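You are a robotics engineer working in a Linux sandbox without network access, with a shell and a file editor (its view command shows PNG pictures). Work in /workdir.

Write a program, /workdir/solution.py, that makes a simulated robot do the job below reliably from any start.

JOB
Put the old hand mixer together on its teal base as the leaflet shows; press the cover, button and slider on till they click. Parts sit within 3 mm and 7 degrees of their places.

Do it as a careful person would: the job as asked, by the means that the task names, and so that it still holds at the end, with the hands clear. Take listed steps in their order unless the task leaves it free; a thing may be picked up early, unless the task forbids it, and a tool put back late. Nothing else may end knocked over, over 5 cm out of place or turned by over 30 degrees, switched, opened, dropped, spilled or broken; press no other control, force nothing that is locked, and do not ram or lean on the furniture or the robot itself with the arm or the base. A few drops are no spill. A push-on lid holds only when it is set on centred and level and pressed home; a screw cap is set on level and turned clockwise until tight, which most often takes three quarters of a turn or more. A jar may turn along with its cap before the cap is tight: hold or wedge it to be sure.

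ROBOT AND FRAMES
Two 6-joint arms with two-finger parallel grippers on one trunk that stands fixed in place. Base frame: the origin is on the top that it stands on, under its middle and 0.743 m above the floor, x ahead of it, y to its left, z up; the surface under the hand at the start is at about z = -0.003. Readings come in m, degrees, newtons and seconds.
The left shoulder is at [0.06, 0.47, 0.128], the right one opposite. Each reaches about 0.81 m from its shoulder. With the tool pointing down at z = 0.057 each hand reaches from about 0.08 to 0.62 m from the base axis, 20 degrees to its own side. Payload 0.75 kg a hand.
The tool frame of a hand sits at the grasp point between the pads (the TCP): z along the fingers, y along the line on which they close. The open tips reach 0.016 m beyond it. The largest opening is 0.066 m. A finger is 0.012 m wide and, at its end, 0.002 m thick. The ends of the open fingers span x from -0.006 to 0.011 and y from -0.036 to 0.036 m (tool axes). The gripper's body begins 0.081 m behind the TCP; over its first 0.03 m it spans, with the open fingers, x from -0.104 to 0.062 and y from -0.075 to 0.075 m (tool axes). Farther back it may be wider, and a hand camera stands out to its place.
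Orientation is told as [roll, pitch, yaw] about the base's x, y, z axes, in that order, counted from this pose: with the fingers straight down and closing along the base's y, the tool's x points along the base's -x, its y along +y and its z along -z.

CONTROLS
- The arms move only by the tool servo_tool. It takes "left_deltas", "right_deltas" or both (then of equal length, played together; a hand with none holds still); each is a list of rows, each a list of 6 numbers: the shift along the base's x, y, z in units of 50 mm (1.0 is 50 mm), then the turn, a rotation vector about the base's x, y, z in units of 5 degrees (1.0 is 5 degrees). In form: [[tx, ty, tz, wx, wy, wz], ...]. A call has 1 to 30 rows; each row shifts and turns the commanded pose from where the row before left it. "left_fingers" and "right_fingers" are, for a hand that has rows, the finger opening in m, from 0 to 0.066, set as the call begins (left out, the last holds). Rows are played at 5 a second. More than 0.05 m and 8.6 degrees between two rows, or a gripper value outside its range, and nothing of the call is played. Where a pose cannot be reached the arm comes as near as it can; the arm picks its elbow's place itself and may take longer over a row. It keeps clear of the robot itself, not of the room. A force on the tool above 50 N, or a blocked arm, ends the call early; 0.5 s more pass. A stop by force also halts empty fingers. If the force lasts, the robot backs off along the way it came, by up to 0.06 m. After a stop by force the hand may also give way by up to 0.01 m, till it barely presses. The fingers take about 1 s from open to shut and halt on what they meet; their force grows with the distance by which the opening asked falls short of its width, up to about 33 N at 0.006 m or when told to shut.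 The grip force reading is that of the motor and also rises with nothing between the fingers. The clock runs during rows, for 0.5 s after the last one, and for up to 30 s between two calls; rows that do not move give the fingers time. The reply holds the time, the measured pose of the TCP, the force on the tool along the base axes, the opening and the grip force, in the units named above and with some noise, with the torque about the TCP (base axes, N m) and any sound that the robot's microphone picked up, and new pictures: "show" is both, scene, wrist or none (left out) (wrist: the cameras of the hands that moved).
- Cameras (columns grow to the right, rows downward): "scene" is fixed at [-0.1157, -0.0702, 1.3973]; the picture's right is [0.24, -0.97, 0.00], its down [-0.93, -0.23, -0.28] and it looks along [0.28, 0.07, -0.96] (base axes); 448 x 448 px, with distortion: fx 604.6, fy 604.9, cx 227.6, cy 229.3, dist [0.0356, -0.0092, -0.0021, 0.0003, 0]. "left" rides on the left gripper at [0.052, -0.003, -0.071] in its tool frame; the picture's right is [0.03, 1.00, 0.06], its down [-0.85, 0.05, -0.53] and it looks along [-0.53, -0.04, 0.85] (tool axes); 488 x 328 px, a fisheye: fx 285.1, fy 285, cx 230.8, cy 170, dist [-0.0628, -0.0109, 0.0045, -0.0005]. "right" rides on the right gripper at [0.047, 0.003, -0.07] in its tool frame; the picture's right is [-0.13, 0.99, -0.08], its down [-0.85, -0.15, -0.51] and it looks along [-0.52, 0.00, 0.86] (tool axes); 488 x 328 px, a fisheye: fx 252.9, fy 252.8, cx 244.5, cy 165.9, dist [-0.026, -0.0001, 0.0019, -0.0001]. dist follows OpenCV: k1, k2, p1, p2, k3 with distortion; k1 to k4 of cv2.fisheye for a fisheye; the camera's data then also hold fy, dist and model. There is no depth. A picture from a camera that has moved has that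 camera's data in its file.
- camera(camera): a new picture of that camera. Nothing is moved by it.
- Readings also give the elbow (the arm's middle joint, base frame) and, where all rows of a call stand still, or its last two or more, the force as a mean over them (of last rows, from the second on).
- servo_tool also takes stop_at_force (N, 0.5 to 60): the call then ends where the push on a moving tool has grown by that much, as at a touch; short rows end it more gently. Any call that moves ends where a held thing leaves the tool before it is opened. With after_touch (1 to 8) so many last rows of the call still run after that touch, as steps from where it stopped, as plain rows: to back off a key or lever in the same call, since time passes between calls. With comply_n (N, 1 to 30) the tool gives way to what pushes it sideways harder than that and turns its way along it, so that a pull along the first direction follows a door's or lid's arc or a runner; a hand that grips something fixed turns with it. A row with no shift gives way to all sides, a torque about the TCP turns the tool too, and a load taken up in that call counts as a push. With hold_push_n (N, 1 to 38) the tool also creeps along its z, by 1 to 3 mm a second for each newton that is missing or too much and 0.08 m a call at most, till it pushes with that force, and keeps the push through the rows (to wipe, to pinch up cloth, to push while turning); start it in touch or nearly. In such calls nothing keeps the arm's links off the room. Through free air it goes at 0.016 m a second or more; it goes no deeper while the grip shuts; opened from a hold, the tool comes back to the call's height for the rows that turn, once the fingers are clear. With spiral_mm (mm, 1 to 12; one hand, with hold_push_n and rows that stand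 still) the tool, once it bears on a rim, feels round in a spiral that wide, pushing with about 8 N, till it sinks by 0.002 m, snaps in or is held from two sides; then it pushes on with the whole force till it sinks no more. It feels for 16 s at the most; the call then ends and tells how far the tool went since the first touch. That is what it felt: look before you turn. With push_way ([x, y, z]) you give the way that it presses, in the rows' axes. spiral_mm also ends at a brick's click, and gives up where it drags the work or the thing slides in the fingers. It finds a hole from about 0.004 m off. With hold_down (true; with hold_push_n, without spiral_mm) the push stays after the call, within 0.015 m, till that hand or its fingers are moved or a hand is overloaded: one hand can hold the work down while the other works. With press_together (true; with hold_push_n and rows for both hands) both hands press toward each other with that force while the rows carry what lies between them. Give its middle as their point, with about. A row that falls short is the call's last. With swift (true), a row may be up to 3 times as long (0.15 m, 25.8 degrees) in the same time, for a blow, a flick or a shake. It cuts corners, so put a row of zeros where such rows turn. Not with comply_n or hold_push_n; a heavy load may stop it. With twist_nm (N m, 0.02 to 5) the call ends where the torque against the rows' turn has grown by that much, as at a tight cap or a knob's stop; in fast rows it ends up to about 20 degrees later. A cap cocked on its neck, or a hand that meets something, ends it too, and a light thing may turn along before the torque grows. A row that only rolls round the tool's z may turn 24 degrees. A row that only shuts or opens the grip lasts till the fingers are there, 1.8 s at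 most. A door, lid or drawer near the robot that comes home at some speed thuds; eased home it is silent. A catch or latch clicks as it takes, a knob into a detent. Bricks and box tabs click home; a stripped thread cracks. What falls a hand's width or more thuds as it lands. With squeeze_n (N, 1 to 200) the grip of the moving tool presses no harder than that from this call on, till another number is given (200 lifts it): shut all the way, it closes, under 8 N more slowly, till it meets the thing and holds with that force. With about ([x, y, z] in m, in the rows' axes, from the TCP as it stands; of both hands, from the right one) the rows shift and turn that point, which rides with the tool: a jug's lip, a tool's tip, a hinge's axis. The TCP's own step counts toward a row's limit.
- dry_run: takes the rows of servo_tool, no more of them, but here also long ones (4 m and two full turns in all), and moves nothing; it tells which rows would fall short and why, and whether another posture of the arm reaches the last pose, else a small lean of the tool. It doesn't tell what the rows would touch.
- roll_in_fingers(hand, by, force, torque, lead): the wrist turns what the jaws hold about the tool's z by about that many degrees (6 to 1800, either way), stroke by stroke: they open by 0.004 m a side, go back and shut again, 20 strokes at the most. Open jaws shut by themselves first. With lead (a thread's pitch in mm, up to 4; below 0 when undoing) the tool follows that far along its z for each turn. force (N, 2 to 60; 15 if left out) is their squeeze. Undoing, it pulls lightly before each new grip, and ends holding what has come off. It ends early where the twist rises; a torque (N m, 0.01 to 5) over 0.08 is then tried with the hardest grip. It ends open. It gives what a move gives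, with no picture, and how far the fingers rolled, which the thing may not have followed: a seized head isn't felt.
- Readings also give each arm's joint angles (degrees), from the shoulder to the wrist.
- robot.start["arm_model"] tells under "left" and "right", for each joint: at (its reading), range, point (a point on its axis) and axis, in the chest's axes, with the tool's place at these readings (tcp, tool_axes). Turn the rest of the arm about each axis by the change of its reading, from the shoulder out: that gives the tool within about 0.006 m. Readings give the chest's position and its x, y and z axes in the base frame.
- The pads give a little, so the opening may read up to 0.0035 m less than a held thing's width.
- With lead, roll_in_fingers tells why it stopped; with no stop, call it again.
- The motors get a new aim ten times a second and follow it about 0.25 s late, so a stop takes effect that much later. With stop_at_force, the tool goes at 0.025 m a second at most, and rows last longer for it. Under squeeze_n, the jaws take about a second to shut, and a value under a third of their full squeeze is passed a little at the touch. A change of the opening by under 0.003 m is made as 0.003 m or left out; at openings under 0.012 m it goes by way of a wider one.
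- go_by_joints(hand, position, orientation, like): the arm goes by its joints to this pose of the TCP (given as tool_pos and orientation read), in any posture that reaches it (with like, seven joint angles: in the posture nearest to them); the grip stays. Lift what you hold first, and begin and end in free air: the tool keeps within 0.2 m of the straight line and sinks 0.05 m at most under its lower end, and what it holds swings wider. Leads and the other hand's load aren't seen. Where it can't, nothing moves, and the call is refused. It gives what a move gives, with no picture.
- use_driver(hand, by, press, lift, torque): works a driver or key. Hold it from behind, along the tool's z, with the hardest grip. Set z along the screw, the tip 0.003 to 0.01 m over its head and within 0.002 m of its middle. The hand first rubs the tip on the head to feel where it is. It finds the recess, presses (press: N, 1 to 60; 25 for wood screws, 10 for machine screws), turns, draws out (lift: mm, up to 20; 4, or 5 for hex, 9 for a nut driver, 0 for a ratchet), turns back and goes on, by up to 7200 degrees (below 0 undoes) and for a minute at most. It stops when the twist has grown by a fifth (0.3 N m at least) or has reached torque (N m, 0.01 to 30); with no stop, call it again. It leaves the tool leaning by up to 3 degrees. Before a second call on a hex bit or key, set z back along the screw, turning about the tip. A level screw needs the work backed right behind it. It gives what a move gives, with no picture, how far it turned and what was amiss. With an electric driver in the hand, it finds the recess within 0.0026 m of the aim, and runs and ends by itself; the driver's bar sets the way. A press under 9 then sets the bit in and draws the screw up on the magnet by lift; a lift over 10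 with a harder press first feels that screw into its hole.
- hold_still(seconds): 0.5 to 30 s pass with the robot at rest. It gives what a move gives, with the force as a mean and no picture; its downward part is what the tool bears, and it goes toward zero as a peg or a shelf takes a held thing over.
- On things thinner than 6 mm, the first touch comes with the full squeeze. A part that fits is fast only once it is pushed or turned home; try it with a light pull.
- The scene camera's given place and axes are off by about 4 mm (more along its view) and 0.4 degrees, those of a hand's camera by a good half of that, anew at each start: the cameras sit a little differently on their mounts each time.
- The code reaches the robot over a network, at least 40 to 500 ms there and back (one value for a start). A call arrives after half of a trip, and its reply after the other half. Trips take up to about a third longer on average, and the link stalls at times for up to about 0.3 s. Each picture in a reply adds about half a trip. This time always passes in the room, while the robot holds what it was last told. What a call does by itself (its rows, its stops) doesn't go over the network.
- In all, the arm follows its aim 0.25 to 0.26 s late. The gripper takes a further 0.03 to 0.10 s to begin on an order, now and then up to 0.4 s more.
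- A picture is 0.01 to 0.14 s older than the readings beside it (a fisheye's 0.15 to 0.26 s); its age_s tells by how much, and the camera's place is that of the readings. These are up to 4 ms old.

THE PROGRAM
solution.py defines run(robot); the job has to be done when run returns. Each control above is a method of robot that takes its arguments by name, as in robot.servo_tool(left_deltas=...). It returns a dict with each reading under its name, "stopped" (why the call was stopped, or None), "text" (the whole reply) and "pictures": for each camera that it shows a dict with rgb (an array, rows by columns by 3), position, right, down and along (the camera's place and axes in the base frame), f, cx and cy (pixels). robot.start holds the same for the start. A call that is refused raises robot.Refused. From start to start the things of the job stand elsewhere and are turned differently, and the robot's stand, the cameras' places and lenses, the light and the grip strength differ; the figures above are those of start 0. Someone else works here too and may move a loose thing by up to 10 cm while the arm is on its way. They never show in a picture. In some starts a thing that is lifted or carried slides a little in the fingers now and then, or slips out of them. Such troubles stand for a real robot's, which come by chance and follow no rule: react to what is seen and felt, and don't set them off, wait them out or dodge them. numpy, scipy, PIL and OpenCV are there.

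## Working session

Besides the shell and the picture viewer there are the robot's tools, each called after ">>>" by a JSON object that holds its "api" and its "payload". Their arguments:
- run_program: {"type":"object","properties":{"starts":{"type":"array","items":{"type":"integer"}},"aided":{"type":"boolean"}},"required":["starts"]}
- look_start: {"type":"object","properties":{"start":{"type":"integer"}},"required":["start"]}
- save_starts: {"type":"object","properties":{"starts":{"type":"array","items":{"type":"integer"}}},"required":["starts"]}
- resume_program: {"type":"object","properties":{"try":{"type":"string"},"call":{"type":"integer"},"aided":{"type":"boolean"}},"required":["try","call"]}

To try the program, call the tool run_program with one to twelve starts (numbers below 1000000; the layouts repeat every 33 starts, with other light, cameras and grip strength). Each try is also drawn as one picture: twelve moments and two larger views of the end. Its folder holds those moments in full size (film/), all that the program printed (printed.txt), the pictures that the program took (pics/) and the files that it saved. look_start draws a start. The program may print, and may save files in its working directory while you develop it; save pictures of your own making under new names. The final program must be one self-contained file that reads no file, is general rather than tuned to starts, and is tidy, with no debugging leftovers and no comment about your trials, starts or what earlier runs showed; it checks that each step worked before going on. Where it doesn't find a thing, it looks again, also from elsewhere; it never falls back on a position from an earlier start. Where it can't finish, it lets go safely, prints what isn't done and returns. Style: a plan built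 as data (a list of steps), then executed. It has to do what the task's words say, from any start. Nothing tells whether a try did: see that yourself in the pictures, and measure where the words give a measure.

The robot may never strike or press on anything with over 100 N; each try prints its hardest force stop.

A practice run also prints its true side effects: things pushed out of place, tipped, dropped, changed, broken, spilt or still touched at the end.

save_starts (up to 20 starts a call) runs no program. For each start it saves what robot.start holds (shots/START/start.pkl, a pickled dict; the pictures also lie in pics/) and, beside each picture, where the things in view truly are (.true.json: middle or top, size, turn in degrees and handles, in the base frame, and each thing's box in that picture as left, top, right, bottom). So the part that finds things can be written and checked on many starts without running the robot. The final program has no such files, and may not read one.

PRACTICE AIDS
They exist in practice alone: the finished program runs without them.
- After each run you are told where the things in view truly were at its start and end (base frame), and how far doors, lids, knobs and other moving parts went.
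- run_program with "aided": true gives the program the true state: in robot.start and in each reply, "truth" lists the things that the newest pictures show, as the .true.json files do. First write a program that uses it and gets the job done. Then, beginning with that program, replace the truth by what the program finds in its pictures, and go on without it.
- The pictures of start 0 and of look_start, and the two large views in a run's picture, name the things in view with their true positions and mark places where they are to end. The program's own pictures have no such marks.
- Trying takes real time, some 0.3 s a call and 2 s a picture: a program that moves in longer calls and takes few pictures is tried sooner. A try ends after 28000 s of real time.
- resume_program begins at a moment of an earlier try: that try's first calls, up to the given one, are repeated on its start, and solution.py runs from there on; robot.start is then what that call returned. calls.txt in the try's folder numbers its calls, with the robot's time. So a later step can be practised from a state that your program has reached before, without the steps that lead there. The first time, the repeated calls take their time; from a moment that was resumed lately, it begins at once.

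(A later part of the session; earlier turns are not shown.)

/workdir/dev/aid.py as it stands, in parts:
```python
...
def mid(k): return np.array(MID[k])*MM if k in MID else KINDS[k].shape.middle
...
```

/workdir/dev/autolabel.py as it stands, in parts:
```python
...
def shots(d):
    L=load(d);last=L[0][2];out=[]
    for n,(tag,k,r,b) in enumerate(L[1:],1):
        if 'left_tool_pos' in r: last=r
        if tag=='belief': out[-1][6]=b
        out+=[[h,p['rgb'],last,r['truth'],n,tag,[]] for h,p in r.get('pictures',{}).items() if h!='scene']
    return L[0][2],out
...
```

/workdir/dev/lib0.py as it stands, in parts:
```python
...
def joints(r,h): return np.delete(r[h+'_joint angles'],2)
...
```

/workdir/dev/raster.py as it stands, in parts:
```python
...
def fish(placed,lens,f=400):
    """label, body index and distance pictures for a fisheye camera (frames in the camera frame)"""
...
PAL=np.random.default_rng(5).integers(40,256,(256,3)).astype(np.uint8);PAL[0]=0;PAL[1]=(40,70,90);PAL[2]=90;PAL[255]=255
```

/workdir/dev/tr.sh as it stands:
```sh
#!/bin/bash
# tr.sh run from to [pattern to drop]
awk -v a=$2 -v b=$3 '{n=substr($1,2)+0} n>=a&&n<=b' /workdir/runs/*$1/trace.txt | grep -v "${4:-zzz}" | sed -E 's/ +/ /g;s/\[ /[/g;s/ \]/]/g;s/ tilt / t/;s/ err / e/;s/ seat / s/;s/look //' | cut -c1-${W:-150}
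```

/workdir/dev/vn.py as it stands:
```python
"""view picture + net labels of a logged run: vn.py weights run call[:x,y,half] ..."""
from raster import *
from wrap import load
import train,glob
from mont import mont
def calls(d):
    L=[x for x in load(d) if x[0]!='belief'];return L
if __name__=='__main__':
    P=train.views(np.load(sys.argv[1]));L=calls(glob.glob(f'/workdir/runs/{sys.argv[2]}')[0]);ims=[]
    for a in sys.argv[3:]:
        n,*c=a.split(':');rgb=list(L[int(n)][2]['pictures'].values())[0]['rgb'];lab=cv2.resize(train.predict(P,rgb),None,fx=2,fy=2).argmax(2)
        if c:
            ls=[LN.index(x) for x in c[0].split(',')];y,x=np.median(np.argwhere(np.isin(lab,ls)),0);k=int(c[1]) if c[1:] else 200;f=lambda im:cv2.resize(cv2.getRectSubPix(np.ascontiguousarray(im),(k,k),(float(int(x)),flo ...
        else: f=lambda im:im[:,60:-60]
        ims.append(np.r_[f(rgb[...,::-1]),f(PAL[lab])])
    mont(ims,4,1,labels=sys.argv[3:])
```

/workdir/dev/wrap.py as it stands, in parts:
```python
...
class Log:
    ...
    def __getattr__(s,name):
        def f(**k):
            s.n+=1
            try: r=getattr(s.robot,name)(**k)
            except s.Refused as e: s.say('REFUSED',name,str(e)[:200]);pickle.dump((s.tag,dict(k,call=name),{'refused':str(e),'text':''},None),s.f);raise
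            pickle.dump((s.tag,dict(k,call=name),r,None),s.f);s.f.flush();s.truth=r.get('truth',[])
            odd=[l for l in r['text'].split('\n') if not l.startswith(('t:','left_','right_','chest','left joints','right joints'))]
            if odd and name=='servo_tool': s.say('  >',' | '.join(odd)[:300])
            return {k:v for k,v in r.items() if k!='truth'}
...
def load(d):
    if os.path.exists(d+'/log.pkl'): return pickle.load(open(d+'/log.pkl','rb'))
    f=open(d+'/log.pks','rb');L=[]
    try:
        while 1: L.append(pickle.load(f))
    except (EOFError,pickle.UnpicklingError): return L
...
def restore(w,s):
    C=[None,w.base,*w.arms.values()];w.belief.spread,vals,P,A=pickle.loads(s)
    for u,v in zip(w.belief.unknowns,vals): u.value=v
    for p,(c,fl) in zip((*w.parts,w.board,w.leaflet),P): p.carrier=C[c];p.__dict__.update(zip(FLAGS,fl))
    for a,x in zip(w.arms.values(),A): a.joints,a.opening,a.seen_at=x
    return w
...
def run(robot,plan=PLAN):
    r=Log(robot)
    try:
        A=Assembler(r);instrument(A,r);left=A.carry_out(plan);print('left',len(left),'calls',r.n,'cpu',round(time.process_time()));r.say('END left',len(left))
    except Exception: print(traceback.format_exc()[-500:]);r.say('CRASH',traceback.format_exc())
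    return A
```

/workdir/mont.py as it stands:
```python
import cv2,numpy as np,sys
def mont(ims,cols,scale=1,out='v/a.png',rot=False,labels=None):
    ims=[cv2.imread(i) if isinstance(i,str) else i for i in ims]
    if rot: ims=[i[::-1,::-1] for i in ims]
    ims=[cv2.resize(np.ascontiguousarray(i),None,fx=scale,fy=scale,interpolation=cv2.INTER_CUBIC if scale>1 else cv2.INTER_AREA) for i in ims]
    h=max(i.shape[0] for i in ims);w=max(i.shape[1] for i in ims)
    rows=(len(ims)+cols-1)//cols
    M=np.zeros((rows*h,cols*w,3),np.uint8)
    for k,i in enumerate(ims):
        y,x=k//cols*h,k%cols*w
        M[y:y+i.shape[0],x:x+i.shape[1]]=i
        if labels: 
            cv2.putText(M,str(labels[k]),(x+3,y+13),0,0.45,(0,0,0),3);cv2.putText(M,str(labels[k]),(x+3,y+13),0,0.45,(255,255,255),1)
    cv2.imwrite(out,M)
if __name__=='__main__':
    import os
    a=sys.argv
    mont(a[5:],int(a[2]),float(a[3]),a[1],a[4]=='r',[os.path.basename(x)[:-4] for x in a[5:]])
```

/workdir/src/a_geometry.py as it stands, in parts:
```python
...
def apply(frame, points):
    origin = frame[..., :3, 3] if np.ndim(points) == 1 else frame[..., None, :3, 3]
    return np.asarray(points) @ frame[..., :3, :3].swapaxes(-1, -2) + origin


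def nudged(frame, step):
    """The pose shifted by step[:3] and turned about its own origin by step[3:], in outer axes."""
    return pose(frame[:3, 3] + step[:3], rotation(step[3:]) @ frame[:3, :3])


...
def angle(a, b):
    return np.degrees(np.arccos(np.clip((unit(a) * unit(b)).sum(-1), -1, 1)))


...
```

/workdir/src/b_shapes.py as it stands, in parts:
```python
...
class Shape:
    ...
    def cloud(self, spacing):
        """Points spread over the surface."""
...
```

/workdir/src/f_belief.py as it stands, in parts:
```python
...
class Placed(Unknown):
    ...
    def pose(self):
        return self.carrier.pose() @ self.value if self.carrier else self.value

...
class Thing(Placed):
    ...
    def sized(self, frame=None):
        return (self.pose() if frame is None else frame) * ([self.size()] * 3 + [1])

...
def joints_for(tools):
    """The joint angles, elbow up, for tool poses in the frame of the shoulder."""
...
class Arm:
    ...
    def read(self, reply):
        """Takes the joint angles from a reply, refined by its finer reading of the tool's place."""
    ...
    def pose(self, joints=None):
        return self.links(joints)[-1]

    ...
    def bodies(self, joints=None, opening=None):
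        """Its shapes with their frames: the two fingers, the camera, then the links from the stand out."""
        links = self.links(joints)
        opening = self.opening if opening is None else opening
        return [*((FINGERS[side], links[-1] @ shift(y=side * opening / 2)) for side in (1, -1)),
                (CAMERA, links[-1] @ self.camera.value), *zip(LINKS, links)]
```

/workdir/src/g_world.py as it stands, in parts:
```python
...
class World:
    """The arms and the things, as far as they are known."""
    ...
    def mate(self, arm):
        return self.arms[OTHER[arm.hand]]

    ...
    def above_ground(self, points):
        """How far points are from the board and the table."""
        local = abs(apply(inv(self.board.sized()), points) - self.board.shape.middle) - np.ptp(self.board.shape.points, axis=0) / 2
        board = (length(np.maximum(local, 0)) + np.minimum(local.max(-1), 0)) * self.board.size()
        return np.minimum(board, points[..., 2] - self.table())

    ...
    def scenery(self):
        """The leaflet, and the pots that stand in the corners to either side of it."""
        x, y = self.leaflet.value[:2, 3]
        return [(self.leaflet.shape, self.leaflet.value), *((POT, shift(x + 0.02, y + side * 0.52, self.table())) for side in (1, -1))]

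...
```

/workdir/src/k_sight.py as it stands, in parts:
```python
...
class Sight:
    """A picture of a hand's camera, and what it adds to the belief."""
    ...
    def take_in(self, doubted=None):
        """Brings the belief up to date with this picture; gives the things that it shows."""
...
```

```bash
cd /workdir && sed -i "s/('t:','left_','right_','chest','left joints','right joints'))\]/('t:','left_','right_','chest','left joints','right joints','stops so far'))]/" dev/wrap.py; sed -i '/> stops so far: [0-9]*, the hardest at [0-9]* N$/d' runs/020_*/trace.txt; grep -h " > " runs/020_*/trace.txt | cut -c1-330; cat > dev/mv.py <<'E'
"""servo calls of a run: mv.py run from to"""
from vn import *
L=calls(glob.glob(f'/workdir/runs/*{sys.argv[1]}')[0])
for n in range(int(sys.argv[2]),int(sys.argv[3])+1):
    _,k,r,_=L[n]
    if k['call']=='camera' or 'refused' in r: continue
    h=k.get('hand') or ('left' if 'left_deltas' in k else 'right');D=np.array(k.get(h+'_deltas',[[0]*6]))
    print(n,k['call'][:2],h[0],len(D),D.sum(0)[:3]*50,'at',np.array(r[h+'_tool_pos'])*1000,'q',np.delete(r[h+'_joint angles'],2),'F',np.round(r[h+'_force']).astype(int),round(r[h+'_opening']*1000,1))
E
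python3 dev/mv.py 020_start144 110 140 | sed -E 's/ +/ /g';python3 dev/mv.py 020_start144 250 252| sed -E 's/ +/ /g'
```

```text
#365   > right hand out of reach, approached as far as the arm can: row 1 (row 1: the arm would meet the other arm; short by 0.004 m and 1.0 degrees)
#367   > right hand out of reach, approached as far as the arm can: row 1 (row 1: the arm would meet the other arm; short by 0.009 m and 1.0 degrees)
#371   > right hand out of reach, approached as far as the arm can: row 1 (row 1: the arm would meet the other arm; short by 0.008 m and 1.0 degrees)
#373   > right hand out of reach, approached as far as the arm can: row 1 (row 1: the arm would meet the other arm; short by 0.005 m and 1.0 degrees)
#375   > right hand out of reach, approached as far as the arm can: row 1 (row 1: the arm would meet the other arm; short by 0.008 m and 1.0 degrees)
#379   > right hand out of reach, approached as far as the arm can: row 1 (row 1: the arm would meet the other arm; short by 0.006 m and 1.0 degrees)
#381   > right hand out of reach, approached as far as the arm can: row 1 (row 1: the arm would meet the other arm; short by 0.005 m and 1.0 degrees)
#383   > right hand out of reach, approached as far as the arm can: row 1 (row 1: the arm would meet the other arm; short by 0.008 m and 1.0 degrees)
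#387   > right hand out of reach, approached as far as the arm can: row 1 (row 1: the arm would meet the other arm; short by 0.005 m and 1.0 degrees)
#388   > left hand out of reach, approached as far as the arm can: row 1 (row 1: the arm would meet the other arm; short by 0.032 m and 5.0 degrees)
#391   > left hand out of reach, approached as far as the arm can: row 1 (row 1: the arm would meet the other arm; short by 0.034 m and 2.0 degrees)
#31   > the right wrist leant on something, up to 5 N
#33   > the right wrist leant on something, up to 5 N
#484   > the right forearm leant on something, up to 6 N
#659   > right hand out of reach, approached as far as the arm can: row 7 (row 7: the arm would meet the other arm; short by 0.004 m and 2.0 degrees)
#661   > right hand out of reach, approached as far as the arm can: row 2 (row 2: the arm would meet the other arm; short by 0.004 m and 1.0 degrees)
#669   > the right wrist leant on something, up to 6 N | stops so far: 1
#670   > the right wrist leant on something, up to 4 N | stops so far: 1
#671   > stops so far: 1
#672   > stops so far: 1
#673   > the right wrist leant on something, up to 6 N | stops so far: 1
#674   > the right wrist leant on something, up to 7 N | stops so far: 1
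#677   > the right wrist leant on something, up to 7 N | stops so far: 1
#678   > the right wrist leant on something, up to 8 N | stops so far: 1
#679   > the right wrist leant on something, up to 6 N | stops so far: 1
#680   > the right wrist leant on something, up to 6 N | stops so far: 1
#681   > the right wrist leant on something, up to 7 N | stops so far: 1
#682   > the right wrist leant on something, up to 5 N | stops so far: 1
#683   > the right wrist leant on something, up to 8 N | stops so far: 1
#684   > the right wrist leant on something, up to 8 N | stops so far: 1
#687   > the right wrist leant on something, up to 6 N | stops so far: 1
#688   > stops so far: 1
#689   > stops so far: 1
#690   > stops so far: 1
#691   > stops so far: 1
#692   > stops so far: 1
#694   > stops so far: 1
#695   > stops so far: 1
#696   > stops so far: 1
#697   > stops so far: 1
#699   > stops so far: 1
#700   > stops so far: 1
#702   > stops so far: 1
#704   > stops so far: 1
#705   > stops so far: 1
#707   > stops so far: 1
#708   > stops so far: 1
#709   > stops so far: 1
#710   > stops so far: 1
#711   > stops so far: 1
#712   > stops so far: 1
#713   > stops so far: 1
#714   > stops so far: 1
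#715   > stops so far: 1
#716   > stops so far: 1
#717   > stops so far: 1
#718   > stops so far: 1
#720   > stops so far: 1
#722   > stops so far: 1
#723   > stops so far: 1
#725   > stops so far: 1
#726   > stops so far: 1
#727   > stops so far: 1
#728   > stops so far: 1
#729   > stops so far: 1
#731   > stops so far: 1
#733   > stops so far: 1
#734   > stops so far: 1
#736   > stops so far: 1
#737   > stops so far: 1
#740   > stops so far: 1
#741   > stops so far: 1
#742   > stops so far: 1
#743   > stops so far: 1
#744   > stops so far: 1
#745   > stops so far: 1
#746   > stops so far: 1
#747   > stops so far: 1
#750   > stops so far: 1
#751   > stops so far: 1
#754   > stops so far: 1
#755   > stops so far: 1
#756   > stops so far: 1
#758   > stops so far: 1
#760   > stops so far: 1
#762   > stops so far: 1
#764   > stops so far: 1
#766   > stops so far: 1
#768   > stops so far: 1
#770   > stops so far: 1
#771   > stops so far: 1
#773   > stops so far: 1
#774   > stops so far: 1
#775   > stops so far: 1
#776   > stops so far: 1
#777   > stops so far: 1
#778   > stops so far: 1
#779   > stops so far: 1
#780   > stops so far: 1
#781   > stops so far: 1
#783   > stops so far: 1
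#784   > stops so far: 1
#786   > stops so far: 1
#787   > stops so far: 1
#789   > stops so far: 1
#790   > stops so far: 1
#793   > stops so far: 1
#794   > stops so far: 1
#795   > stops so far: 1
#796   > stops so far: 1
#797   > stops so far: 1
#798   > stops so far: 1
#799   > stops so far: 1
#800   > stops so far: 1
#803   > stops so far: 1
#804   > stops so far: 1
#807   > stops so far: 1
#808   > stops so far: 1
#809   > stops so far: 1
#811   > stops so far: 1
#813   > stops so far: 1
#815   > stops so far: 1
#817   > stops so far: 1
#818   > stops so far: 1
#820   > stops so far: 1
#821   > stops so far: 1
#822   > stops so far: 1
#823   > stops so far: 1
#824   > stops so far: 1
#826   > stops so far: 1
#828   > stops so far: 1
#829   > stops so far: 1
#831   > stops so far: 1
#832   > stops so far: 1
#835   > stops so far: 1
#836   > stops so far: 1
#837   > stops so far: 1
#838   > stops so far: 1
#839   > stops so far: 1
#840   > stops so far: 1
#841   > stops so far: 1
#842   > stops so far: 1
#845   > stops so far: 1
#846   > stops so far: 1
#849   > stops so far: 1
#850   > stops so far: 1
#852   > stops so far: 1
#854   > stops so far: 1
#855   > stops so far: 1
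#857   > stops so far: 1
#859   > stops so far: 1
#861   > stops so far: 1
#862   > stops so far: 1
#864   > stops so far: 1
#866   > stops so far: 1
#867   > stops so far: 1
#869   > stops so far: 1
#870   > stops so far: 1
#871   > stops so far: 1
#872   > stops so far: 1
#873   > stops so far: 1
#875   > stops so far: 1
#877   > stops so far: 1
#878   > stops so far: 1
#880   > stops so far: 1
#883   > stops so far: 1
#884   > stops so far: 1
#885   > stops so far: 1
#886   > stops so far: 1
#887   > stops so far: 1
#888   > stops so far: 1
#889   > stops so far: 1
#890   > stops so far: 1
#891   > stops so far: 1
#892   > stops so far: 1
#895   > stops so far: 1
#896   > stops so far: 1
#897   > stops so far: 1
#898   > stops so far: 1
#899   > stops so far: 1
#900   > stops so far: 1
#901   > stops so far: 1
#902   > stops so far: 1
#905   > stops so far: 1
#906   > stops so far: 1
#907   > stops so far: 1
#908   > stops so far: 1
#909   > stops so far: 1
#910   > stops so far: 1
#911   > stops so far: 1
#912   > stops so far: 1
#915   > stops so far: 1
#916   > stops so far: 1
#919   > stops so far: 1
#920   > stops so far: 1
#921   > stops so far: 1
#922   > stops so far: 1
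#923   > stops so far: 1
#924   > stops so far: 1
#925   > stops so far: 1
#926   > stops so far: 1
#929   > stops so far: 1
#930   > stops so far: 1
#931   > stops so far: 1
#932   > stops so far: 1
#933   > stops so far: 1
#934   > stops so far: 1
#935   > stops so far: 1
#936   > stops so far: 1
#937   > stops so far: 1
#940   > stops so far: 1
#941   > stops so far: 1
#942   > stops so far: 1
#943   > stops so far: 1
#944   > stops so far: 1
#945   > stops so far: 1
#946   > stops so far: 1
#947   > stops so far: 1
#948   > stops so far: 1
#949   > stops so far: 1
#950   > stops so far: 1
#953   > stops so far: 1
#954   > stops so far: 1
#955   > stops so far: 1
#958   > stops so far: 1
#959   > stops so far: 1
#960   > stops so far: 1
#961   > stops so far: 1
#962   > stops so far: 1
#963   > stops so far: 1
#964   > stops so far: 1
#967   > stops so far: 1
#968   > stops so far: 1
#969   > stops so far: 1
#970   > stops so far: 1
#971   > stops so far: 1
#972   > stops so far: 1
#973   > stops so far: 1
#974   > stops so far: 1
#975   > stops so far: 1
#976   > stops so far: 1
#977   > stops so far: 1
#980   > stops so far: 1
#981   > stops so far: 1
#982   > stops so far: 1
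#983   > stops so far: 1
#984   > stops so far: 1
#985   > stops so far: 1
#986   > stops so far: 1
#987   > stops so far: 1
#988   > stops so far: 1
#989   > stops so far: 1
#990   > stops so far: 1
#993   > stops so far: 1
#994   > stops so far: 1
#997   > stops so far: 1
#998   > stops so far: 1
#999   > stops so far: 1
#1000   > stops so far: 1
#1001   > stops so far: 1
#1002   > stops so far: 1
#1003   > stops so far: 1
#1004   > stops so far: 1
#1007   > stops so far: 1
#1008   > stops so far: 1
#1010   > stops so far: 1
#1011   > stops so far: 1
#1013   > stops so far: 1
#1015   > stops so far: 1
#1017   > stops so far: 1
#1018   > stops so far: 1
#1020   > stops so far: 1
#1021   > stops so far: 1
#1022   > stops so far: 1
#1023   > stops so far: 1
#1025   > stops so far: 1
#1027   > stops so far: 1
#1029   > stops so far: 1
#1031   > stops so far: 1
#1032   > stops so far: 1
#1033   > stops so far: 1
#1035   > stops so far: 1
#1036   > stops so far: 1
#1037   > stops so far: 1
#1038   > stops so far: 1
#1040   > stops so far: 1
#1041   > stops so far: 1
#1043   > stops so far: 1
#1045   > stops so far: 1
#1046   > stops so far: 1
#1048   > stops so far: 1
#1049   > stops so far: 1
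#1050   > stops so far: 1
#1051   > stops so far: 1
#1052   > stops so far: 1
#1053   > stops so far: 1
#1054   > stops so far: 1
#1056   > stops so far: 1
#1057   > stops so far: 1
#1059   > stops so far: 1
#1061   > stops so far: 1
#1062   > stops so far: 1
#1064   > stops so far: 1
#1065   > stops so far: 1
#1066   > stops so far: 1
#1067   > stops so far: 1
#1069   > stops so far: 1
#1070   > stops so far: 1
#1071   > stops so far: 1
#1072   > stops so far: 1
#1074   > stops so far: 1
#1075   > stops so far: 1
#1077   > stops so far: 1
#1079   > stops so far: 1
#1080   > stops so far: 1
#1082   > stops so far: 1
#1083   > stops so far: 1
#1084   > stops so far: 1
#1085   > stops so far: 1
#1086   > stops so far: 1
#1087   > stops so far: 1
#1089   > stops so far: 1
#1091   > stops so far: 1
#1093   > stops so far: 1
#1095   > stops so far: 1
#1096   > stops so far: 1
#1097   > stops so far: 1
#1099   > stops so far: 1
#1100   > stops so far: 1
#1101   > stops so far: 1
#1102   > stops so far: 1
#1104   > stops so far: 1
#1105   > stops so far: 1
#1107   > stops so far: 1
#1109   > stops so far: 1
#1110   > stops so far: 1
#1112   > stops so far: 1
#1113   > stops so far: 1
#1114   > stops so far: 1
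#1115   > stops so far: 1
#1116   > stops so far: 1
#1118   > stops so far: 1
#1120   > stops so far: 1
#1122   > stops so far: 1
#1123   > stops so far: 1
#1125   > stops so far: 1
#1126   > stops so far: 1
#1127   > stops so far: 1
#1128   > stops so far: 1
#1130   > stops so far: 1
#1131   > stops so far: 1
#1132   > stops so far: 1
#1133   > stops so far: 1
#1135   > stops so far: 1
#1136   > stops so far: 1
#1138   > stops so far: 1
#1139   > stops so far: 1
#1141   > stops so far: 1
#1143   > stops so far: 1
#1144   > stops so far: 1
#1146   > stops so far: 1
#1147   > stops so far: 1
#1149   > stops so far: 1
#1150   > stops so far: 1
#1151   > stops so far: 1
#1152   > stops so far: 1
#1153   > stops so far: 1
#1154   > stops so far: 1
#1155   > stops so far: 1
#1156   > stops so far: 1
#1157   > stops so far: 1
#1159   > stops so far: 1
#1161   > stops so far: 1
#1163   > stops so far: 1
#1165   > stops so far: 1
#1166   > stops so far: 1
#1167   > stops so far: 1
#1169   > stops so far: 1
#1170   > stops so far: 1
#1171   > stops so far: 1
#1172   > stops so far: 1
#1174   > stops so far: 1
#1175   > stops so far: 1
#1176   > stops so far: 1
#1178   > stops so far: 1
#1180   > stops so far: 1
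#1182   > stops so far: 1
#1184   > stops so far: 1
#1185   > stops so far: 1
#1187   > stops so far: 1
#1188   > stops so far: 1
#1189   > stops so far: 1
#1190   > stops so far: 1
#1192   > stops so far: 1
#1194   > stops so far: 1
#1196   > stops so far: 1
#1198   > stops so far: 1
#1199   > stops so far: 1
#1200   > stops so far: 1
#1201   > stops so far: 1
#1203   > stops so far: 1
#1204   > stops so far: 1
#1205   > stops so far: 1
#1206   > stops so far: 1
#1208   > stops so far: 1
#1209   > stops so far: 1
#1210   > stops so far: 1
#251   > stops so far: 1, the hardest at 64 N | stopped in row 13 (right hand): the force on the tool passed its limit at 64 N (the readings are from after the stop); the commanded pose is now the measured one
#607   > left hand out of reach, approached as far as the arm can: row 14 (row 14: the arm would meet the robot's body; short by 0.003 m and 2.0 degrees) | stops so far: 1, the hardest at 64 N
110 se r 14 [ 76.5 292. 6.4] at [260.3 20.6 97.9] q [ 66.8 49.7 36.9 2.6 104.1 3.8] F [-3 -8 -1] 14.5
112 se r 4 [ 5.8 -5.1 -10.3] at [262.1 17.6 76.5] q [66.5 47.6 44.9 2.7 97.3 3.3] F [3 8 0] 14.5
113 se l 30 [ -32. -178.6 -128.9] at [236.1 210.5 85. ] q [ 77.9 -0.6 128. -42. 61.6 -77.7] F [-1 -1 1] 66.0
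114 se l 15 [ -60.9 -173. -25. ] at [171.3 40.8 56.6] q [ 95.5 19. 127.6 -102.7 51.3 -75.2] F [0 4 1] 66.0
116 se l 30 [306.8 344.9 354.1] at [483.7 382.1 408. ] q [ 36.1 7.8 66.7 -63.8 95.3 -115.8] F [-2 1 -2] 66.0
117 se l 24 [-143.1 -348.8 -318.5] at [339.3 35.1 89.2] q [ 38.1 51. 58.4 59.8 99.9 -153. ] F [-5 5 2] 66.0
120 se r 3 [ -5.9 5.2 -10.6] at [260.4 19.2 76.7] q [66.7 48.1 43.9 2.7 98. 3.7] F [-2 -7 -1] 14.5
121 se r 3 [ 1.1 -0.2 -0.4] at [261.1 20.5 77.9] q [66.7 48.9 42.2 2.7 99. 3.7] F [-3 -6 0] 14.5
122 se r 2 [-1.8 -2.2 -3.4] at [259.7 20.4 72.5] q [66.8 48.9 43.2 2.7 98.2 3.7] F [2 3 2] 14.5
123 se r 2 [ 7.7 -0.1 8.5] at [261.7 19.2 75.7] q [66.6 49. 42.6 2.6 98.9 3.5] F [ 0 1 -1] 14.5
124 se r 2 [-7.6 0.6 -1.9] at [260. 18.9 72. ] q [66.8 48.9 43.4 2.6 98.4 3.5] F [2 6 0] 14.5
125 se r 2 [ 7.2 -1. -1.6] at [261.7 19.1 71.9] q [66.7 49. 43.3 2.5 98.1 3.3] F [1 4 1] 14.5
126 se r 4 [ -7.3 0.8 -12.4] at [261.9 19.3 70.5] q [66.6 48.7 44. 2.5 97.4 3.6] F [ 1 1 10] 14.5
129 se r 3 [ 5.5 2.6 20.8] at [262.6 21.1 73.2] q [66.7 48.7 43.4 2.5 97.5 3.6] F [ 4 8 -1] 14.5
130 se r 3 [ -4.5 -0.5 -10.8] at [259.9 19.4 76.3] q [66.8 49.4 41.7 2.8 99.8 3.4] F [-4 -8 -1] 14.5
131 se r 2 [ 6.6 -2.5 -0.4] at [261.8 19.1 75.9] q [ 66.6 49.8 41. 2.6 100.3 3.7] F [-4 -8 -1] 14.5
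132 se r 2 [-6.3 2.6 -0.5] at [260.7 20.2 74.2] q [ 66.8 50.4 40.4 2.6 100.7 3.6] F [-3 -8 -1] 14.5
133 se r 2 [ 5.5 -4.1 8.7] at [261.8 18.7 71. ] q [ 66.7 50.4 41. 2.5 100.4 3.3] F [4 9 0] 14.5
134 se r 2 [-5.4 4.7 3.6] at [261.6 18.1 72.6] q [ 66.7 50.2 41. 2.5 100.4 3.4] F [ 1 2 -2] 14.5
135 se r 2 [ -0.4 -0.7 -12.2] at [261.5 19.3 73.6] q [ 66.7 50.2 40.8 2.6 100.4 3.5] F [-2 -3 0] 14.5
136 se r 5 [ -0.3 -2.1 -10.6] at [261.1 18.8 63.6] q [66.7 50.2 42.7 2.6 98.6 3.5] F [1 1 0] 14.5
137 se r 4 [ 0.7 0. -10.4] at [261.5 19.9 58. ] q [66.7 50.5 43.2 2.7 97.6 3.4] F [1 1 2] 14.5
138 se r 3 [ 3.8 -0.1 -1.2] at [261.9 20.9 56.8] q [66.6 50.5 43.4 2.7 97.1 3.6] F [-2 -5 3] 14.5
139 se r 2 [ 1. 2.3 11.5] at [261.4 20.3 58.5] q [66.7 50.5 43.1 2.7 97.6 3.6] F [-2 -6 -1] 14.5
250 se r 16 [ 40.5 -223.9 114.8] at [ 264.7 -377.5 214.7] q [ 22. -24.7 116.8 2.6 89.1 25. ] F [1 2 0] 66.0
251 se r 13 [ 14. 160.8 -162.1] at [ 281.3 -222.8 86.9] q [ 21.3 13. 118.7 50. 78.4 34.4] F [2 2 3] 66.0
252 se l 2 [0. 0. 0.] at [271. 384.8 213.2] q [ 23.1 -24.6 117. -1.3 88. 22.1] F [ 0 -1 0] 66.0
```

```bash
cd /workdir && sed -i '/> stops so far: [0-9]*$/d' runs/020_*/trace.txt; sed -i 's/| cut -c1-${W:-150}/| cut -c1-${W:-130} | head -${H:-45}/' dev/tr.sh; dev/tr.sh 020_start144 136 200 "push\|pressed"; python3 dev/mv.py 020_start144 219 227 | sed -E 's/ +/ /g' | head -12
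```

```text
#136 glide lag [0.2 0.5 -2.4]
#137 glide lag [0.6 1.5 2.4]
#140 l 15/0.80 b112/0.60 capa t1/1 e[1.1 0.5 0.4] s[-0.4 1.5 1.9] 0.6
#141 r 71/0.74 b177/0.66 capa t7/1 e[0.3 -1.4 -2.1] s[0.2 -3.3 -0.4] 7.1
#142 glide lag [-0.1 -0.1 -1.3]
#149 glide lag [0. 0.8 1.5]
#150 glide lag [1.4 4.1 11.4]
#153 l 27/0.80 b121/0.61 capa t7/9 e[-0.6 1.4 -3.6] s[-1.1 3. 10.] 7.2 MISS1:bridge
#154 r 90/0.72 b182/0.74 capa t8/9 e[0. 1.3 -2.9] s[-0.4 3.5 10.8] 8.2
#155 glide lag [0.4 1.1 0.2]
#157 l 34/0.85 b185/0.78 capa t10/10 e[-0.8 -1.8 0.6] s[0.2 1.9 19.3] 10.3 MISS1:cover MISS1:bridge
#158 r 94/0.65 b187/0.72 capa t10/10 e[-0.2 -0.1 1.3] s[-0.4 3.6 20.] 10.2
#165 glide lag [8. 1.3 12.8]
#166 l 42/0.68 b174/0.77 capa t2/1 e[-0.3 -0.4 0.8] s[6.8 5.1 22.3] 2.2 MISS2:cover MISS2:bridge MISS1:plunger
#167 r 84/0.66 b189/0.80 capa t1/1 e[-0.3 -0.3 0.9] s[6.6 5.1 22.3] 1.6
#168 glide lag [-0.9 -1.5 6.6]
#175 glide lag [8.1 2.2 10.4]
#176 l 41/0.73 b174/0.78 capa t2/2 e[-0.8 -0.3 1.2] s[6.8 6.4 19.7] 2.6 MISS1:slider
#177 r 83/0.62 b188/0.80 capa t2/2 e[-0.6 -0. 1.3] s[6.8 6.8 19.8] 2.4
#178 glide lag [-1. -2.6 4.5]
#185 glide lag [8.5 2. 9.]
#186 l 40/0.69 b169/0.74 capa t2/1 e[-0.6 -0.3 1.1] s[6.4 5.1 18.6] 2.0 MISS2:plunger
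#187 r 89/0.56 b181/0.83 capa t1/1 e[-0.5 0.2 1.2] s[6.3 5.5 18.7] 1.6
#188 glide lag [0.6 -1.2 4.7]
#189 r 82/0.68 b184/0.83 capa t1/1 e[0.1 -0.1 1.4] s[7.3 4.4 20.9] 1.2
#196 glide lag [5.8 -3.7 12.7]
#197 r 87/0.52 b177/0.79 capa t0/1 e[0. 0.1 1.5] s[7.1 -0.1 22.] 0.5
#198 glide lag [0.1 0.3 4.4]
221 se r 3 [-22.7 5.1 26.5] at [237.5 33.9 71. ] q [ 69.7 53.5 35.1 2.4 103.6 3.7] F [ 4 11 0] 14.5
222 se r 4 [ 25.1 -11.4 -31.7] at [255.9 25.5 56.8] q [ 67.5 55.3 34.6 2.6 104. 2.5] F [-3 -5 4] 14.5
223 se r 3 [ 1.7 2.9 33.6] at [261.7 25.5 71.9] q [ 66.9 54.2 33.5 2.6 104.7 3.5] F [2 6 0] 14.5
224 se r 2 [-25.2 9.3 -1.5] at [237.2 34.8 73.4] q [ 69.8 53.8 34.2 2.3 104.2 3.6] F [ 2 6 -1] 14.5
225 se r 4 [ 23. -11.4 -32.4] at [257. 27.3 70.4] q [ 67.4 54.1 34.1 2.6 104.2 2.3] F [ 0 4 16] 14.5
226 se r 3 [ 2. 1.8 32.1] at [261.5 23.7 71.5] q [ 66.9 52.6 36.6 2.4 102.7 3.3] F [ 4 10 0] 14.5
227 se r 5 [-25.2 7.5 -37.8] at [248.5 30.7 70. ] q [ 68.6 53. 36.2 2. 102.5 3.5] F [-1 -8 18] 14.5
```

```bash
cd /workdir && cat > dev/st.py <<'E'
"""state of a logged run at a call"""
from vn import *
from wrap import *
import glob
class Run:
    def __init__(s,name):
        s.d=glob.glob(f'/workdir/runs/*{name}')[0];A=load(s.d);s.L=[x for x in A if x[0]!='belief'];s.B={x[2]['n']:x for x in A if x[0]=='belief'};s.w=World(s.L[0][2])
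    def at(s,n):
        k=min([k for k in s.B if k>=n] or [max(s.B)]);restore(s.w,s.B[k][2]['snap'])
        r=next(x[2] for x in s.L[n::-1] if 'left_tool_pos' in x[2])
        for a in s.w.arms.values(): a.read(r)
        return s.w
    def truth(s,n,name): return next(t for x in s.L[n::-1] for t in x[2].get('truth',[]) if name in t['name'])
    def pic(s,n): (h,p),=s.L[n][2]['pictures'].items();return s.w.arms[h],p['rgb']
def edges(w,a,rgb):
    lab=fish(w.bodies(inv(a.camera.pose()))[:sum(p.found for p in w.parts)],a.lens)[0];im=rgb[...,::-1].copy();e=(lab!=np.roll(lab,1,0))|(lab!=np.roll(lab,1,1));im[e]=im[e]//3+(170,0,170);return im
if __name__=='__main__':
    from t16 import net
    N=net(sys.argv[1]);ims=[];R=None;labs=[]
    for x in sys.argv[2:]:
        if '_' in x: R=Run(x);continue
        n=min(k for k in R.B if k>=int(x));w=R.at(n);a,rgb=R.pic(n);c=N(rgb);d=R.B[n][2]['doubted'];F=Sight(w,a,c).take_in(None if d is None else w.parts[d]);labs.append(n)
        print(n,*[f'{p.kind[:4]} {f.count}/{f.support:.2f}' for p,f in F.items()],*[f'MISS {p.kind}' for p in w.parts if p.misses and p.found])
        ims.append(np.r_[edges(w,a,rgb),PAL[cv2.resize(c.transpose(1,2,0),None,fx=2,fy=2).argmax(2)]][:,40:-40])
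    mont(ims,4 if len(ims)>3 else 3,.85 if len(ims)>3 else 1.1,labels=labs)
E
cat > /tmp/a.py <<'E'
import sys;sys.path.insert(0,'/workdir/dev')
from st import *
NM='f1 f2 cam stand turret upper fore1 fore2 wrist hand'.split()
def near(w,h):
    a=w.arms[h];o=w.mate(a);out=[]
    B=[('o-'+n,b) for n,b in zip(NM,o.bodies())]+[('mast',(MAST,np.eye(4)))]+[(p.kind,(p.shape,p.sized())) for p in w.parts if p.found and p.carrier is not a]+list(zip(('leaf','pot','pot'),w.scenery()))
    for n,(s,f) in zip(NM,a.bodies()):
        if n in('stand','turret'): continue
        P=apply(f,s.cloud(5*MM));t=cKDTree(P);out.append((w.above_ground(P).min(),n,'ground'))
        for m,(s2,f2) in B:
            if n[0]!='f' or n[1]=='o' or m[0]=='o': out.append((t.query(apply(f2,s2.cloud(5*MM)))[0].min(),n,m))
    return [f'{d/MM:.0f} {n}/{m}' for d,n,m in sorted(out)[:3]]
for run,ns in(('020_start132',((364,'right'),(365,'right'),(379,'right'),(388,'left'))),('020_start134',((31,'right'),(33,'right'),(484,'right'),(659,'right'),(670,'right'),(683,'right'))),('020_start144',((165,'right'),(185,'right'),(251,'right'),(607,'left')))):
    R=Run(run)
    for n,h in ns: w=R.at(n);print(run[-3:],n,near(w,h),w.arms[h].joints.round(),(w.arms[h].pose()[:3,3]/MM).round())
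w=R.at(251);t=R.truth(251,'cover');print(w.cover.found,apply(w.cover.sized(),mid('cover'))/MM,angle(w.cover.pose()[:3,2],UP),t['centre'],t['tilt'],t['yaw'],R.truth(250,'cover')['centre'])
E
python3 /tmp/a.py | sed -E 's/ +/ /g'; python3 dev/st.py data/w3b.npy 020_start134 1011 1020 1026 1030; dev/tr.sh 020_start134 1009 1063
```

```text
132 364 ['21 hand/o-f2', '23 fore2/o-hand', '26 cam/o-f1'] [ 63. 35. 69. -3. 76. 113.] [298. -17. 69.]
132 365 ['20 hand/o-f2', '23 fore2/o-hand', '25 cam/o-f1'] [ 63. 35. 69. -3. 76. 113.] [299. -17. 68.]
132 379 ['19 hand/o-f2', '23 fore2/o-hand', '25 cam/o-f1'] [ 63. 35. 69. -3. 77. 113.] [298. -19. 68.]
132 388 ['19 f2/o-hand', '23 hand/o-fore2', '24 f1/o-cam'] [-85. 27. 86. 48. 59. -98.] [230. -30. 101.]
134 31 ['75 f2/ground', '93 hand/cover', '98 f1/ground'] [-18. -3. 126. 12. 86. -35.] [ 271. -494. 93.]
134 33 ['46 hand/pot', '80 wrist/pot', '96 hand/cover'] [ -6. 4. 110. 7. 61. -83.] [ 439. -490. 105.]
134 484 ['8 hand/ground', '24 f1/ground', '38 cam/button'] [ 30. 33. 115. 111. 78. 141.] [373. -86. 98.]
134 659 ['13 wrist/o-hand', '23 fore2/o-hand', '27 cam/o-f2'] [ 77. 32. 79. -21. 69. 83.] [240. 1. 60.]
134 670 ['9 wrist/o-hand', '19 fore2/o-hand', '31 hand/o-f1'] [ 78. 32. 80. -26. 69. 87.] [245. -2. 61.]
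134 683 ['9 wrist/o-hand', '18 fore2/o-hand', '31 hand/o-f1'] [ 78. 32. 78. -26. 70. 87.] [246. 1. 63.]
144 165 ['12 hand/o-hand', '26 hand/o-f1', '32 wrist/o-hand'] [ 66. 54. 33. 3. 104. 3.] [273. 31. 74.]
144 185 ['12 hand/o-hand', '26 hand/o-f1', '31 wrist/o-hand'] [ 66. 54. 33. 3. 104. 3.] [272. 32. 70.]
144 251 ['49 f2/ground', '52 hand/ground', '60 f1/ground'] [ 21. 13. 119. 50. 78. 34.] [ 277. -226. 76.]
144 607 ['74 f1/ground', '83 f2/ground', '85 hand/ground'] [-54. -4. 134. 11. 93. 11.] [160. 386. 93.]
False [ 288.1 -364. 41.8] 120.56370995669973 [0.285, -0.36, 0.049] 138 -112.0 [0.287, -0.362, 0.044]
1012 base 128/0.54 cove 175/0.71 MISS motor MISS switch MISS bridge MISS spring
1024 MISS cover MISS motor MISS switch MISS bridge MISS spring
1026 MISS cover MISS motor MISS switch MISS bridge MISS spring
1030 base 163/0.64 capa 21/0.71 MISS cover MISS motor MISS switch MISS bridge MISS plunger MISS spring
#1009 l 74/0.76 b246/0.78 plun t1/0 e[-0.6 -0.4 -0.3] s[-0.3 -0.6 -0.2] 0.8
#1009 == fit cover cpu 99
#1009 inspect cover [393.4 -363. 39.6]
#1012 r 180/0.72 b128/0.54 cove t120/121 e[1. 0.4 1.2] y0 MISS1:motor MISS1:bridge
#1014 r 341/0.46 - cove t120/121 e[1. 0.1 1.1] y1
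#1014 take right ((-3.2, 0, 67), 19) lean 30 45 swap
#1016 r 185/0.70 - cove t120/121 e[0.6 -0.3 0.7] y1
#1019 r 107/0.63 - cove t120/121 e[0.7 -0.4 0.7] y1
#1024 r - - cove t120/116 e[1.3 -2.3 0.8] y10 MISS1:cover
#1024 open -0.3
#1026 r - - cove t59/51 e[0.3 -0.9 0.6] y4 MISS2:cover
#1028 r - - cove t59/51 e[0.1 -1.2 0.6] y4
#1028 take left ((21, 0, 92), 19) lean 59 0 
#1030 l - b163/0.64 cove t59/51 e[0.1 -1.2 0.6] y4 MISS5:switch MISS1:plunger
#1030 TROUBLE take the cover is not where it was
#1030 free_hands
#1032 put_down
#1034 r 24/0.53 - cove t122/116 e[3.8 -3.1 4.1] y10
#1036 glide lag [2.7 -1.4 5.4]
#1036 let_go
#1039 r 175/0.82 - cove t121/121 e[0.9 -0.3 0.3] y1
#1040 == fit cover cpu 103
#1040 inspect cover [320.5 -284.3 39.4]
#1042 r 298/0.59 b68/0.64 cove t121/121 e[1.1 -0.2 0.3] y1
#1042 take right ((-3.2, 0, 67), 19) lean 31 36 swap
#1044 r 185/0.87 - cove t121/121 e[1. -0.1 0.4] y1
#1047 r 106/0.75 - cove t121/121 e[1. -0.1 0.4] y1
#1055 r 35/0.50 - cove t120/117 e[2.7 -3.2 2.4] y9
#1055 open -0.3
#1058 r - - cove t83/76 e[-2.3 -0.2 4.6] y9 MISS1:cover
#1060 r - - cove t83/76 e[-2.3 -0.2 4.6] y9 MISS2:cover
#1060 take left ((21, 0, 92), 19) lean 83 0 
#1063 l - b86/0.75 cove t83/76 e[-2.3 -0.2 4.6] y9
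#1063 TROUBLE take the cover is not where it was
#1063 free_hands
```

View /workdir/v/a.png

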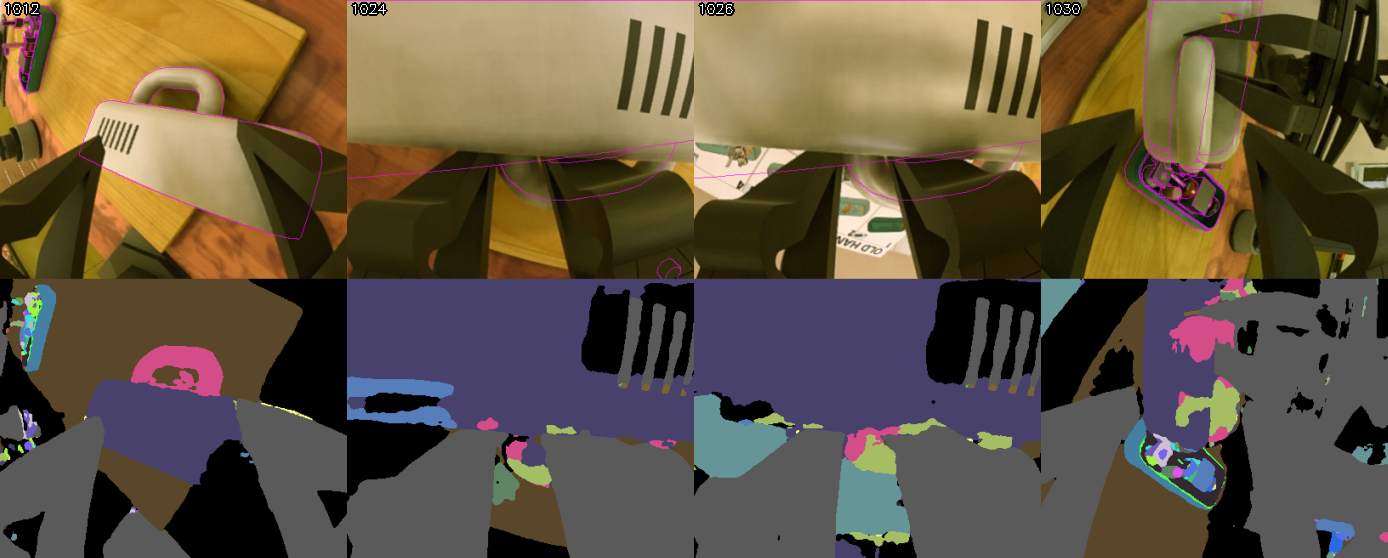

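```bash
cd /workdir && W=95 H=34 dev/tr.sh 020_start134 222 384 "push\|pressed"; echo; W=95 H=40 dev/tr.sh 020_start134 876 1009 "push\|pressed"
```

```text
#223 l 100/0.61 - gear t3/1 e[-2. 1.6 -1.]
#223 open -1.3
#223 lower
#226 l 90/0.57 b133/0.85 gear t1/3 e[1.2 0.3 -1.1] s[1.6 0.6 38.4] 1.4
#229 r - b133/0.67 gear t1/5 e[0.8 1.2 -0.7] s[-0.5 -0.4 18.8] 0.4 MISS1:gear
#231 r 73/0.74 b129/0.73 gear t1/5 e[1.5 -1. 0.] s[-1.2 1. 22.1] 3.4 MISS1:switch
#232 l 95/0.63 b116/0.75 gear t0/5 e[0.6 0.2 -0.4] s[-0.3 -0.2 20.7] 2.2
#239 glide lag [0.3 -0.3 -2.6]
#240 glide lag [1.3 -1.1 2.2]
#243 r 65/0.64 b83/0.67 gear t9/2 e[0. -0.9 -1.] s[2.9 -0.1 3.3] 7.5
#244 l - b117/0.67 gear t9/2 e[-0.3 -0.4 -1.4] s[3.3 -0.4 2.9] 7.5
#245 glide lag [0.6 -1.4 -0.9]
#252 glide lag [0.3 -0.8 4.1]
#253 r 75/0.70 b118/0.69 gear t2/10 e[0.8 -1.1 -1.1] s[-0.3 -0.6 14.] 2.8
#254 l 95/0.64 b106/0.68 gear t9/10 e[1.6 -0.4 -0.1] s[-3.6 -1.2 15.3] 9.8
#255 glide lag [0.4 -1.4 2.5]
#262 glide lag [1. -0.2 -0.3]
#263 glide lag [1.6 -1.5 2.6]
#266 r - b67/0.72 gear t2/0 e[1.2 -1.1 -0.4] s[-1.3 -0.1 1.8] 0.5
#267 l - b111/0.67 gear t2/0 e[1. -1. -0.3] s[-1.1 -0. 1.8] 0.5 MISS1:gear
#268 glide lag [0.6 -0.8 -1.]
#271 r - b105/0.65 gear t2/0 e[1.6 -1.6 -0.4] s[-1.5 0.2 15.3] 0.7 MISS2:switch MISS2:gear
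#272 l 98/0.48 b120/0.68 gear t3/0 e[1.4 -0.8 0.4] s[-0.6 -0.8 16.] 2.1
#276 glide lag [1.2 -0.3 -1.2]
#277 glide lag [1.7 -1. 3.]
#280 r - b106/0.73 gear t1/1 e[0.4 -1. 0.6] s[-1.5 1.4 2.] 0.5 MISS1:motor
#281 l - b118/0.66 gear t1/1 e[1.6 0. 0.3] s[-1.7 0.1 1.7] 0.4
#282 glide lag [0.3 -1.7 1.1]
#289 glide lag [1.6 -0.1 -0.7]
#290 glide lag [1.8 -1.4 2.4]
#293 r - b105/0.70 gear t0/1 e[1.4 0.2 0.9] s[-1.6 1. 2.3] 0.6 MISS2:motor MISS1:switch
#294 l - b118/0.68 gear t0/1 e[1.4 -0.4 0.8] s[-1.7 0.2 2.1] 0.6
#295 glide lag [1.5 -2. 1.1]
#302 glide lag [1.4 -0.7 5.4]

#876 l 92/0.59 b225/0.78 plun t1/0 e[-0. 0.7 -1.6] s[0. 1. 36.4] 1.2 MISS1:spring
#879 r - b43/0.72 plun t1/1 e[-0.6 0.4 -0.9] s[-2.1 0.5 15.1] 0.6
#881 r - b91/0.70 plun t1/1 e[-0.6 0.5 -1.] s[-2.1 0.3 15.1] 0.6 MISS1:motor MISS1:plunger MISS
#882 l 100/0.58 b211/0.78 plun t1/1 e[-0.4 0.6 -1.] s[-2.2 0.5 15.1] 1.0
#889 glide lag [-1.1 0.3 2.]
#890 glide lag [0.6 0.7 3.3]
#893 r - b86/0.70 plun t1/1 e[0.2 1. -1.6] s[-1.9 0.3 2.5] 1.2 MISS1:plunger MISS2:gear
#894 l 96/0.77 b211/0.73 plun t1/1 e[0.4 1. -1.9] s[-2.1 0.7 2.1] 1.1
#895 glide lag [0.7 -1.2 10.8]
#902 glide lag [0.1 1.5 5.5]
#903 r - b91/0.69 plun t0/1 e[-0.1 0.6 -0.2] s[0.4 -0.9 10.9] 0.6 MISS1:motor MISS1:plunger MIS
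#904 l 103/0.75 b213/0.74 plun t0/1 e[-0. 0.7 -1.5] s[0.3 -0.7 9.6] 0.3 MISS2:spring
#905 glide lag [1. -1.6 12.3]
#912 glide lag [-0.7 2.4 4.4]
#913 r - b88/0.69 plun t1/1 e[0.3 0.4 -3.3] s[1.1 -1.7 9.8] 0.7 MISS1:motor MISS1:plunger MISS4
#914 l 101/0.68 b213/0.75 plun t1/1 e[0.2 0.9 -3.1] s[1.2 -2. 10.] 0.7
#915 glide lag [1.1 -1.8 12.5]
#917 r - b114/0.72 plun t0/1 e[0.2 1.1 -2.9] s[-0. -0.1 25.2] 0.3 MISS1:switch MISS3:spring MIS
#918 l 106/0.74 b220/0.78 plun t0/1 e[0.5 1.4 -2.5] s[-0.3 -0.4 25.6] 0.4 MISS4:spring
#925 glide lag [-1. 3.2 -0.4]
#926 glide lag [-1.8 3. 0.3]
#927 r - b110/0.72 plun t1/1 e[0.4 1.7 -1.7] s[2.1 -3. -0.6] 0.9 MISS2:motor MISS2:switch MISS2
#928 l 101/0.76 b211/0.71 plun t1/1 e[0.2 1.3 -2.2] s[2.4 -2.2 -1.1] 0.7
#929 glide lag [0.1 -0.2 7.7]
#936 glide lag [-1.5 2.4 -1.]
#937 glide lag [-0.4 3. -0.8]
#938 r - b114/0.70 plun t1/1 e[-0.1 0.9 -2.8] s[0.6 -3.3 -1.7] 1.1 MISS1:motor MISS3:switch MIS
#939 l 97/0.68 b207/0.77 plun t1/1 e[-0. 0.9 -2.4] s[0.6 -3.1 -1.3] 1.0
#940 glide lag [-0.1 0.2 6.5]
#947 glide lag [-1.9 3.7 2.4]
#948 glide lag [1.5 1.6 8.8]
#951 r - b114/0.74 plun t0/1 e[-0.3 0.7 -2.5] s[-2.4 -1.1 7.5] 0.5 MISS4:switch MISS5:spring MI
#952 l 101/0.74 b212/0.76 plun t0/1 e[-0.3 0.6 -2.3] s[-2.5 -0.7 7.8] 0.6 MISS6:spring
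#953 glide lag [-0.5 -0.3 6.7]
#956 r - b86/0.64 plun t0/1 e[0.5 1. -2.5] s[-2.3 -0.1 19.6] 0.5 MISS1:bridge MISS1:plunger MIS
#957 l 103/0.69 b203/0.72 plun t0/1 e[0.3 1.2 -2.3] s[-2. -0.2 19.8] 0.4 MISS8:spring
#964 glide lag [-1.2 1.9 2.6]
#965 r - b89/0.63 plun t0/1 e[0.3 1.2 -2.] s[2. -0.8 8.] 0.6 MISS2:bridge MISS9:spring
#966 l 103/0.73 b189/0.73 plun t0/1 e[0.2 1.1 -2.2] s[2.1 -0.8 7.9] 0.5 MISS10:spring
#967 glide lag [-0. -0.1 8.4]
```

```bash
cd /workdir && (nohup python3 dev/train.py data/w4.npy 12000 0.004 data/w3b.npy 0.7 > /tmp/tr.txt 2>&1 &) ; cat > dev/lag.py <<'E'
"""extracts orders and measured joints of all servo calls -> run/lag.pkl"""
from st import *
def extract(name):
    R=Run(name);w=R.w;O={};out=[]
    for n,(tag,k,r,_) in enumerate(R.L[1:],1):
        if 'left_tool_pos' not in r: continue
        h=k.get('hand') or('left' if 'left_deltas' in k else 'right');a=w.arms[h];q0=a.joints;a.read(r)
        if k['call']=='go_by_joints': O[h]=pose(k['position'],Rotation.from_euler('xyz',k['orientation'],True).as_matrix()@DOWN[:3,:3].T);continue
        if h not in O: continue
        P=[O[h]]
        for d in k[h+'_deltas']: P.append(nudged(P[-1],np.array(d)*ROW))
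        O[h]=P[-1]
        if r['stopped'] or 'out of reach' in r['text']: O.pop(h);continue
        b=R.B[min([m for m in R.B if m>=n] or[max(R.B)])][3];held=[x[0] for x in b if x[3]] if a.opening<.06 else []
        out.append(dict(n=n,h=h,tag=tag,q0=q0,q=a.joints,c=joints_for(inv(a.shoulder)@np.array(P)),F=np.r_[r[h+'_force'],r[h+'_torque']],held=held[0] if held else '',t=r['t']))
    return out
if __name__=='__main__':
    for name in sys.argv[1:]: pickle.dump(extract(name),open(glob.glob(f'/workdir/runs/*{name}')[0]+'/lag.pkl','wb'))
E
python3 dev/lag.py 019_start100 019_start110 020_start145 020_start144 020_start134 020_start132; cat > /tmp/a.py <<'E'
import sys;sys.path.insert(0,'/workdir/dev')
from st import *
np.set_printoptions(precision=2)
for f in sorted(glob.glob('/workdir/runs/*/lag.pkl')):
  for h in HANDS:
    D=[d for d in pickle.load(open(f,'rb')) if d['h']==h and not d['held'] and len(d['c'])>8]
    lag=np.array([d['c'][-1]-d['q']+sag(d['q']) for d in D]);mv=np.array([d['c'][-1]-d['c'][-4] for d in D]);s=''
    for j in range(6):
        p,m=lag[mv[:,j]>1.5,j],lag[mv[:,j]<-1.5,j];e=np.r_[p-np.median(p),m-np.median(m)]
        s+=f' |{(np.median(p)+np.median(m))/2:5.2f} {(np.median(p)-np.median(m))/2:4.2f} {1.48*np.median(abs(e)):.2f}'
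    print(f[-11:-8],h[0],len(D),s)
E
python3 /tmp/a.py
```

```text
Traceback (most recent call last):
  File "/workdir/dev/lag.py", line 18, in <module>
    for name in sys.argv[1:]: pickle.dump(extract(name),open(glob.glob(f'/workdir/runs/*{name}')[0]+'/lag.pkl','wb'))
                                          ~~~~~~~^^^^^^
  File "/workdir/dev/lag.py", line 4, in extract
    R=Run(name);w=R.w;O={};out=[]
  File "/workdir/dev/st.py", line 7, in __init__
    s.d=glob.glob(f'/workdir/runs/*{name}')[0];A=load(s.d);s.L=[x for x in A if x[0]!='belief'];s.B={x[2]['n']:x for x in A if x[0]=='belief'};s.w=World(s.L[0][2])
                                                                                                     ~~~~^^^^^
KeyError: 'n'
```

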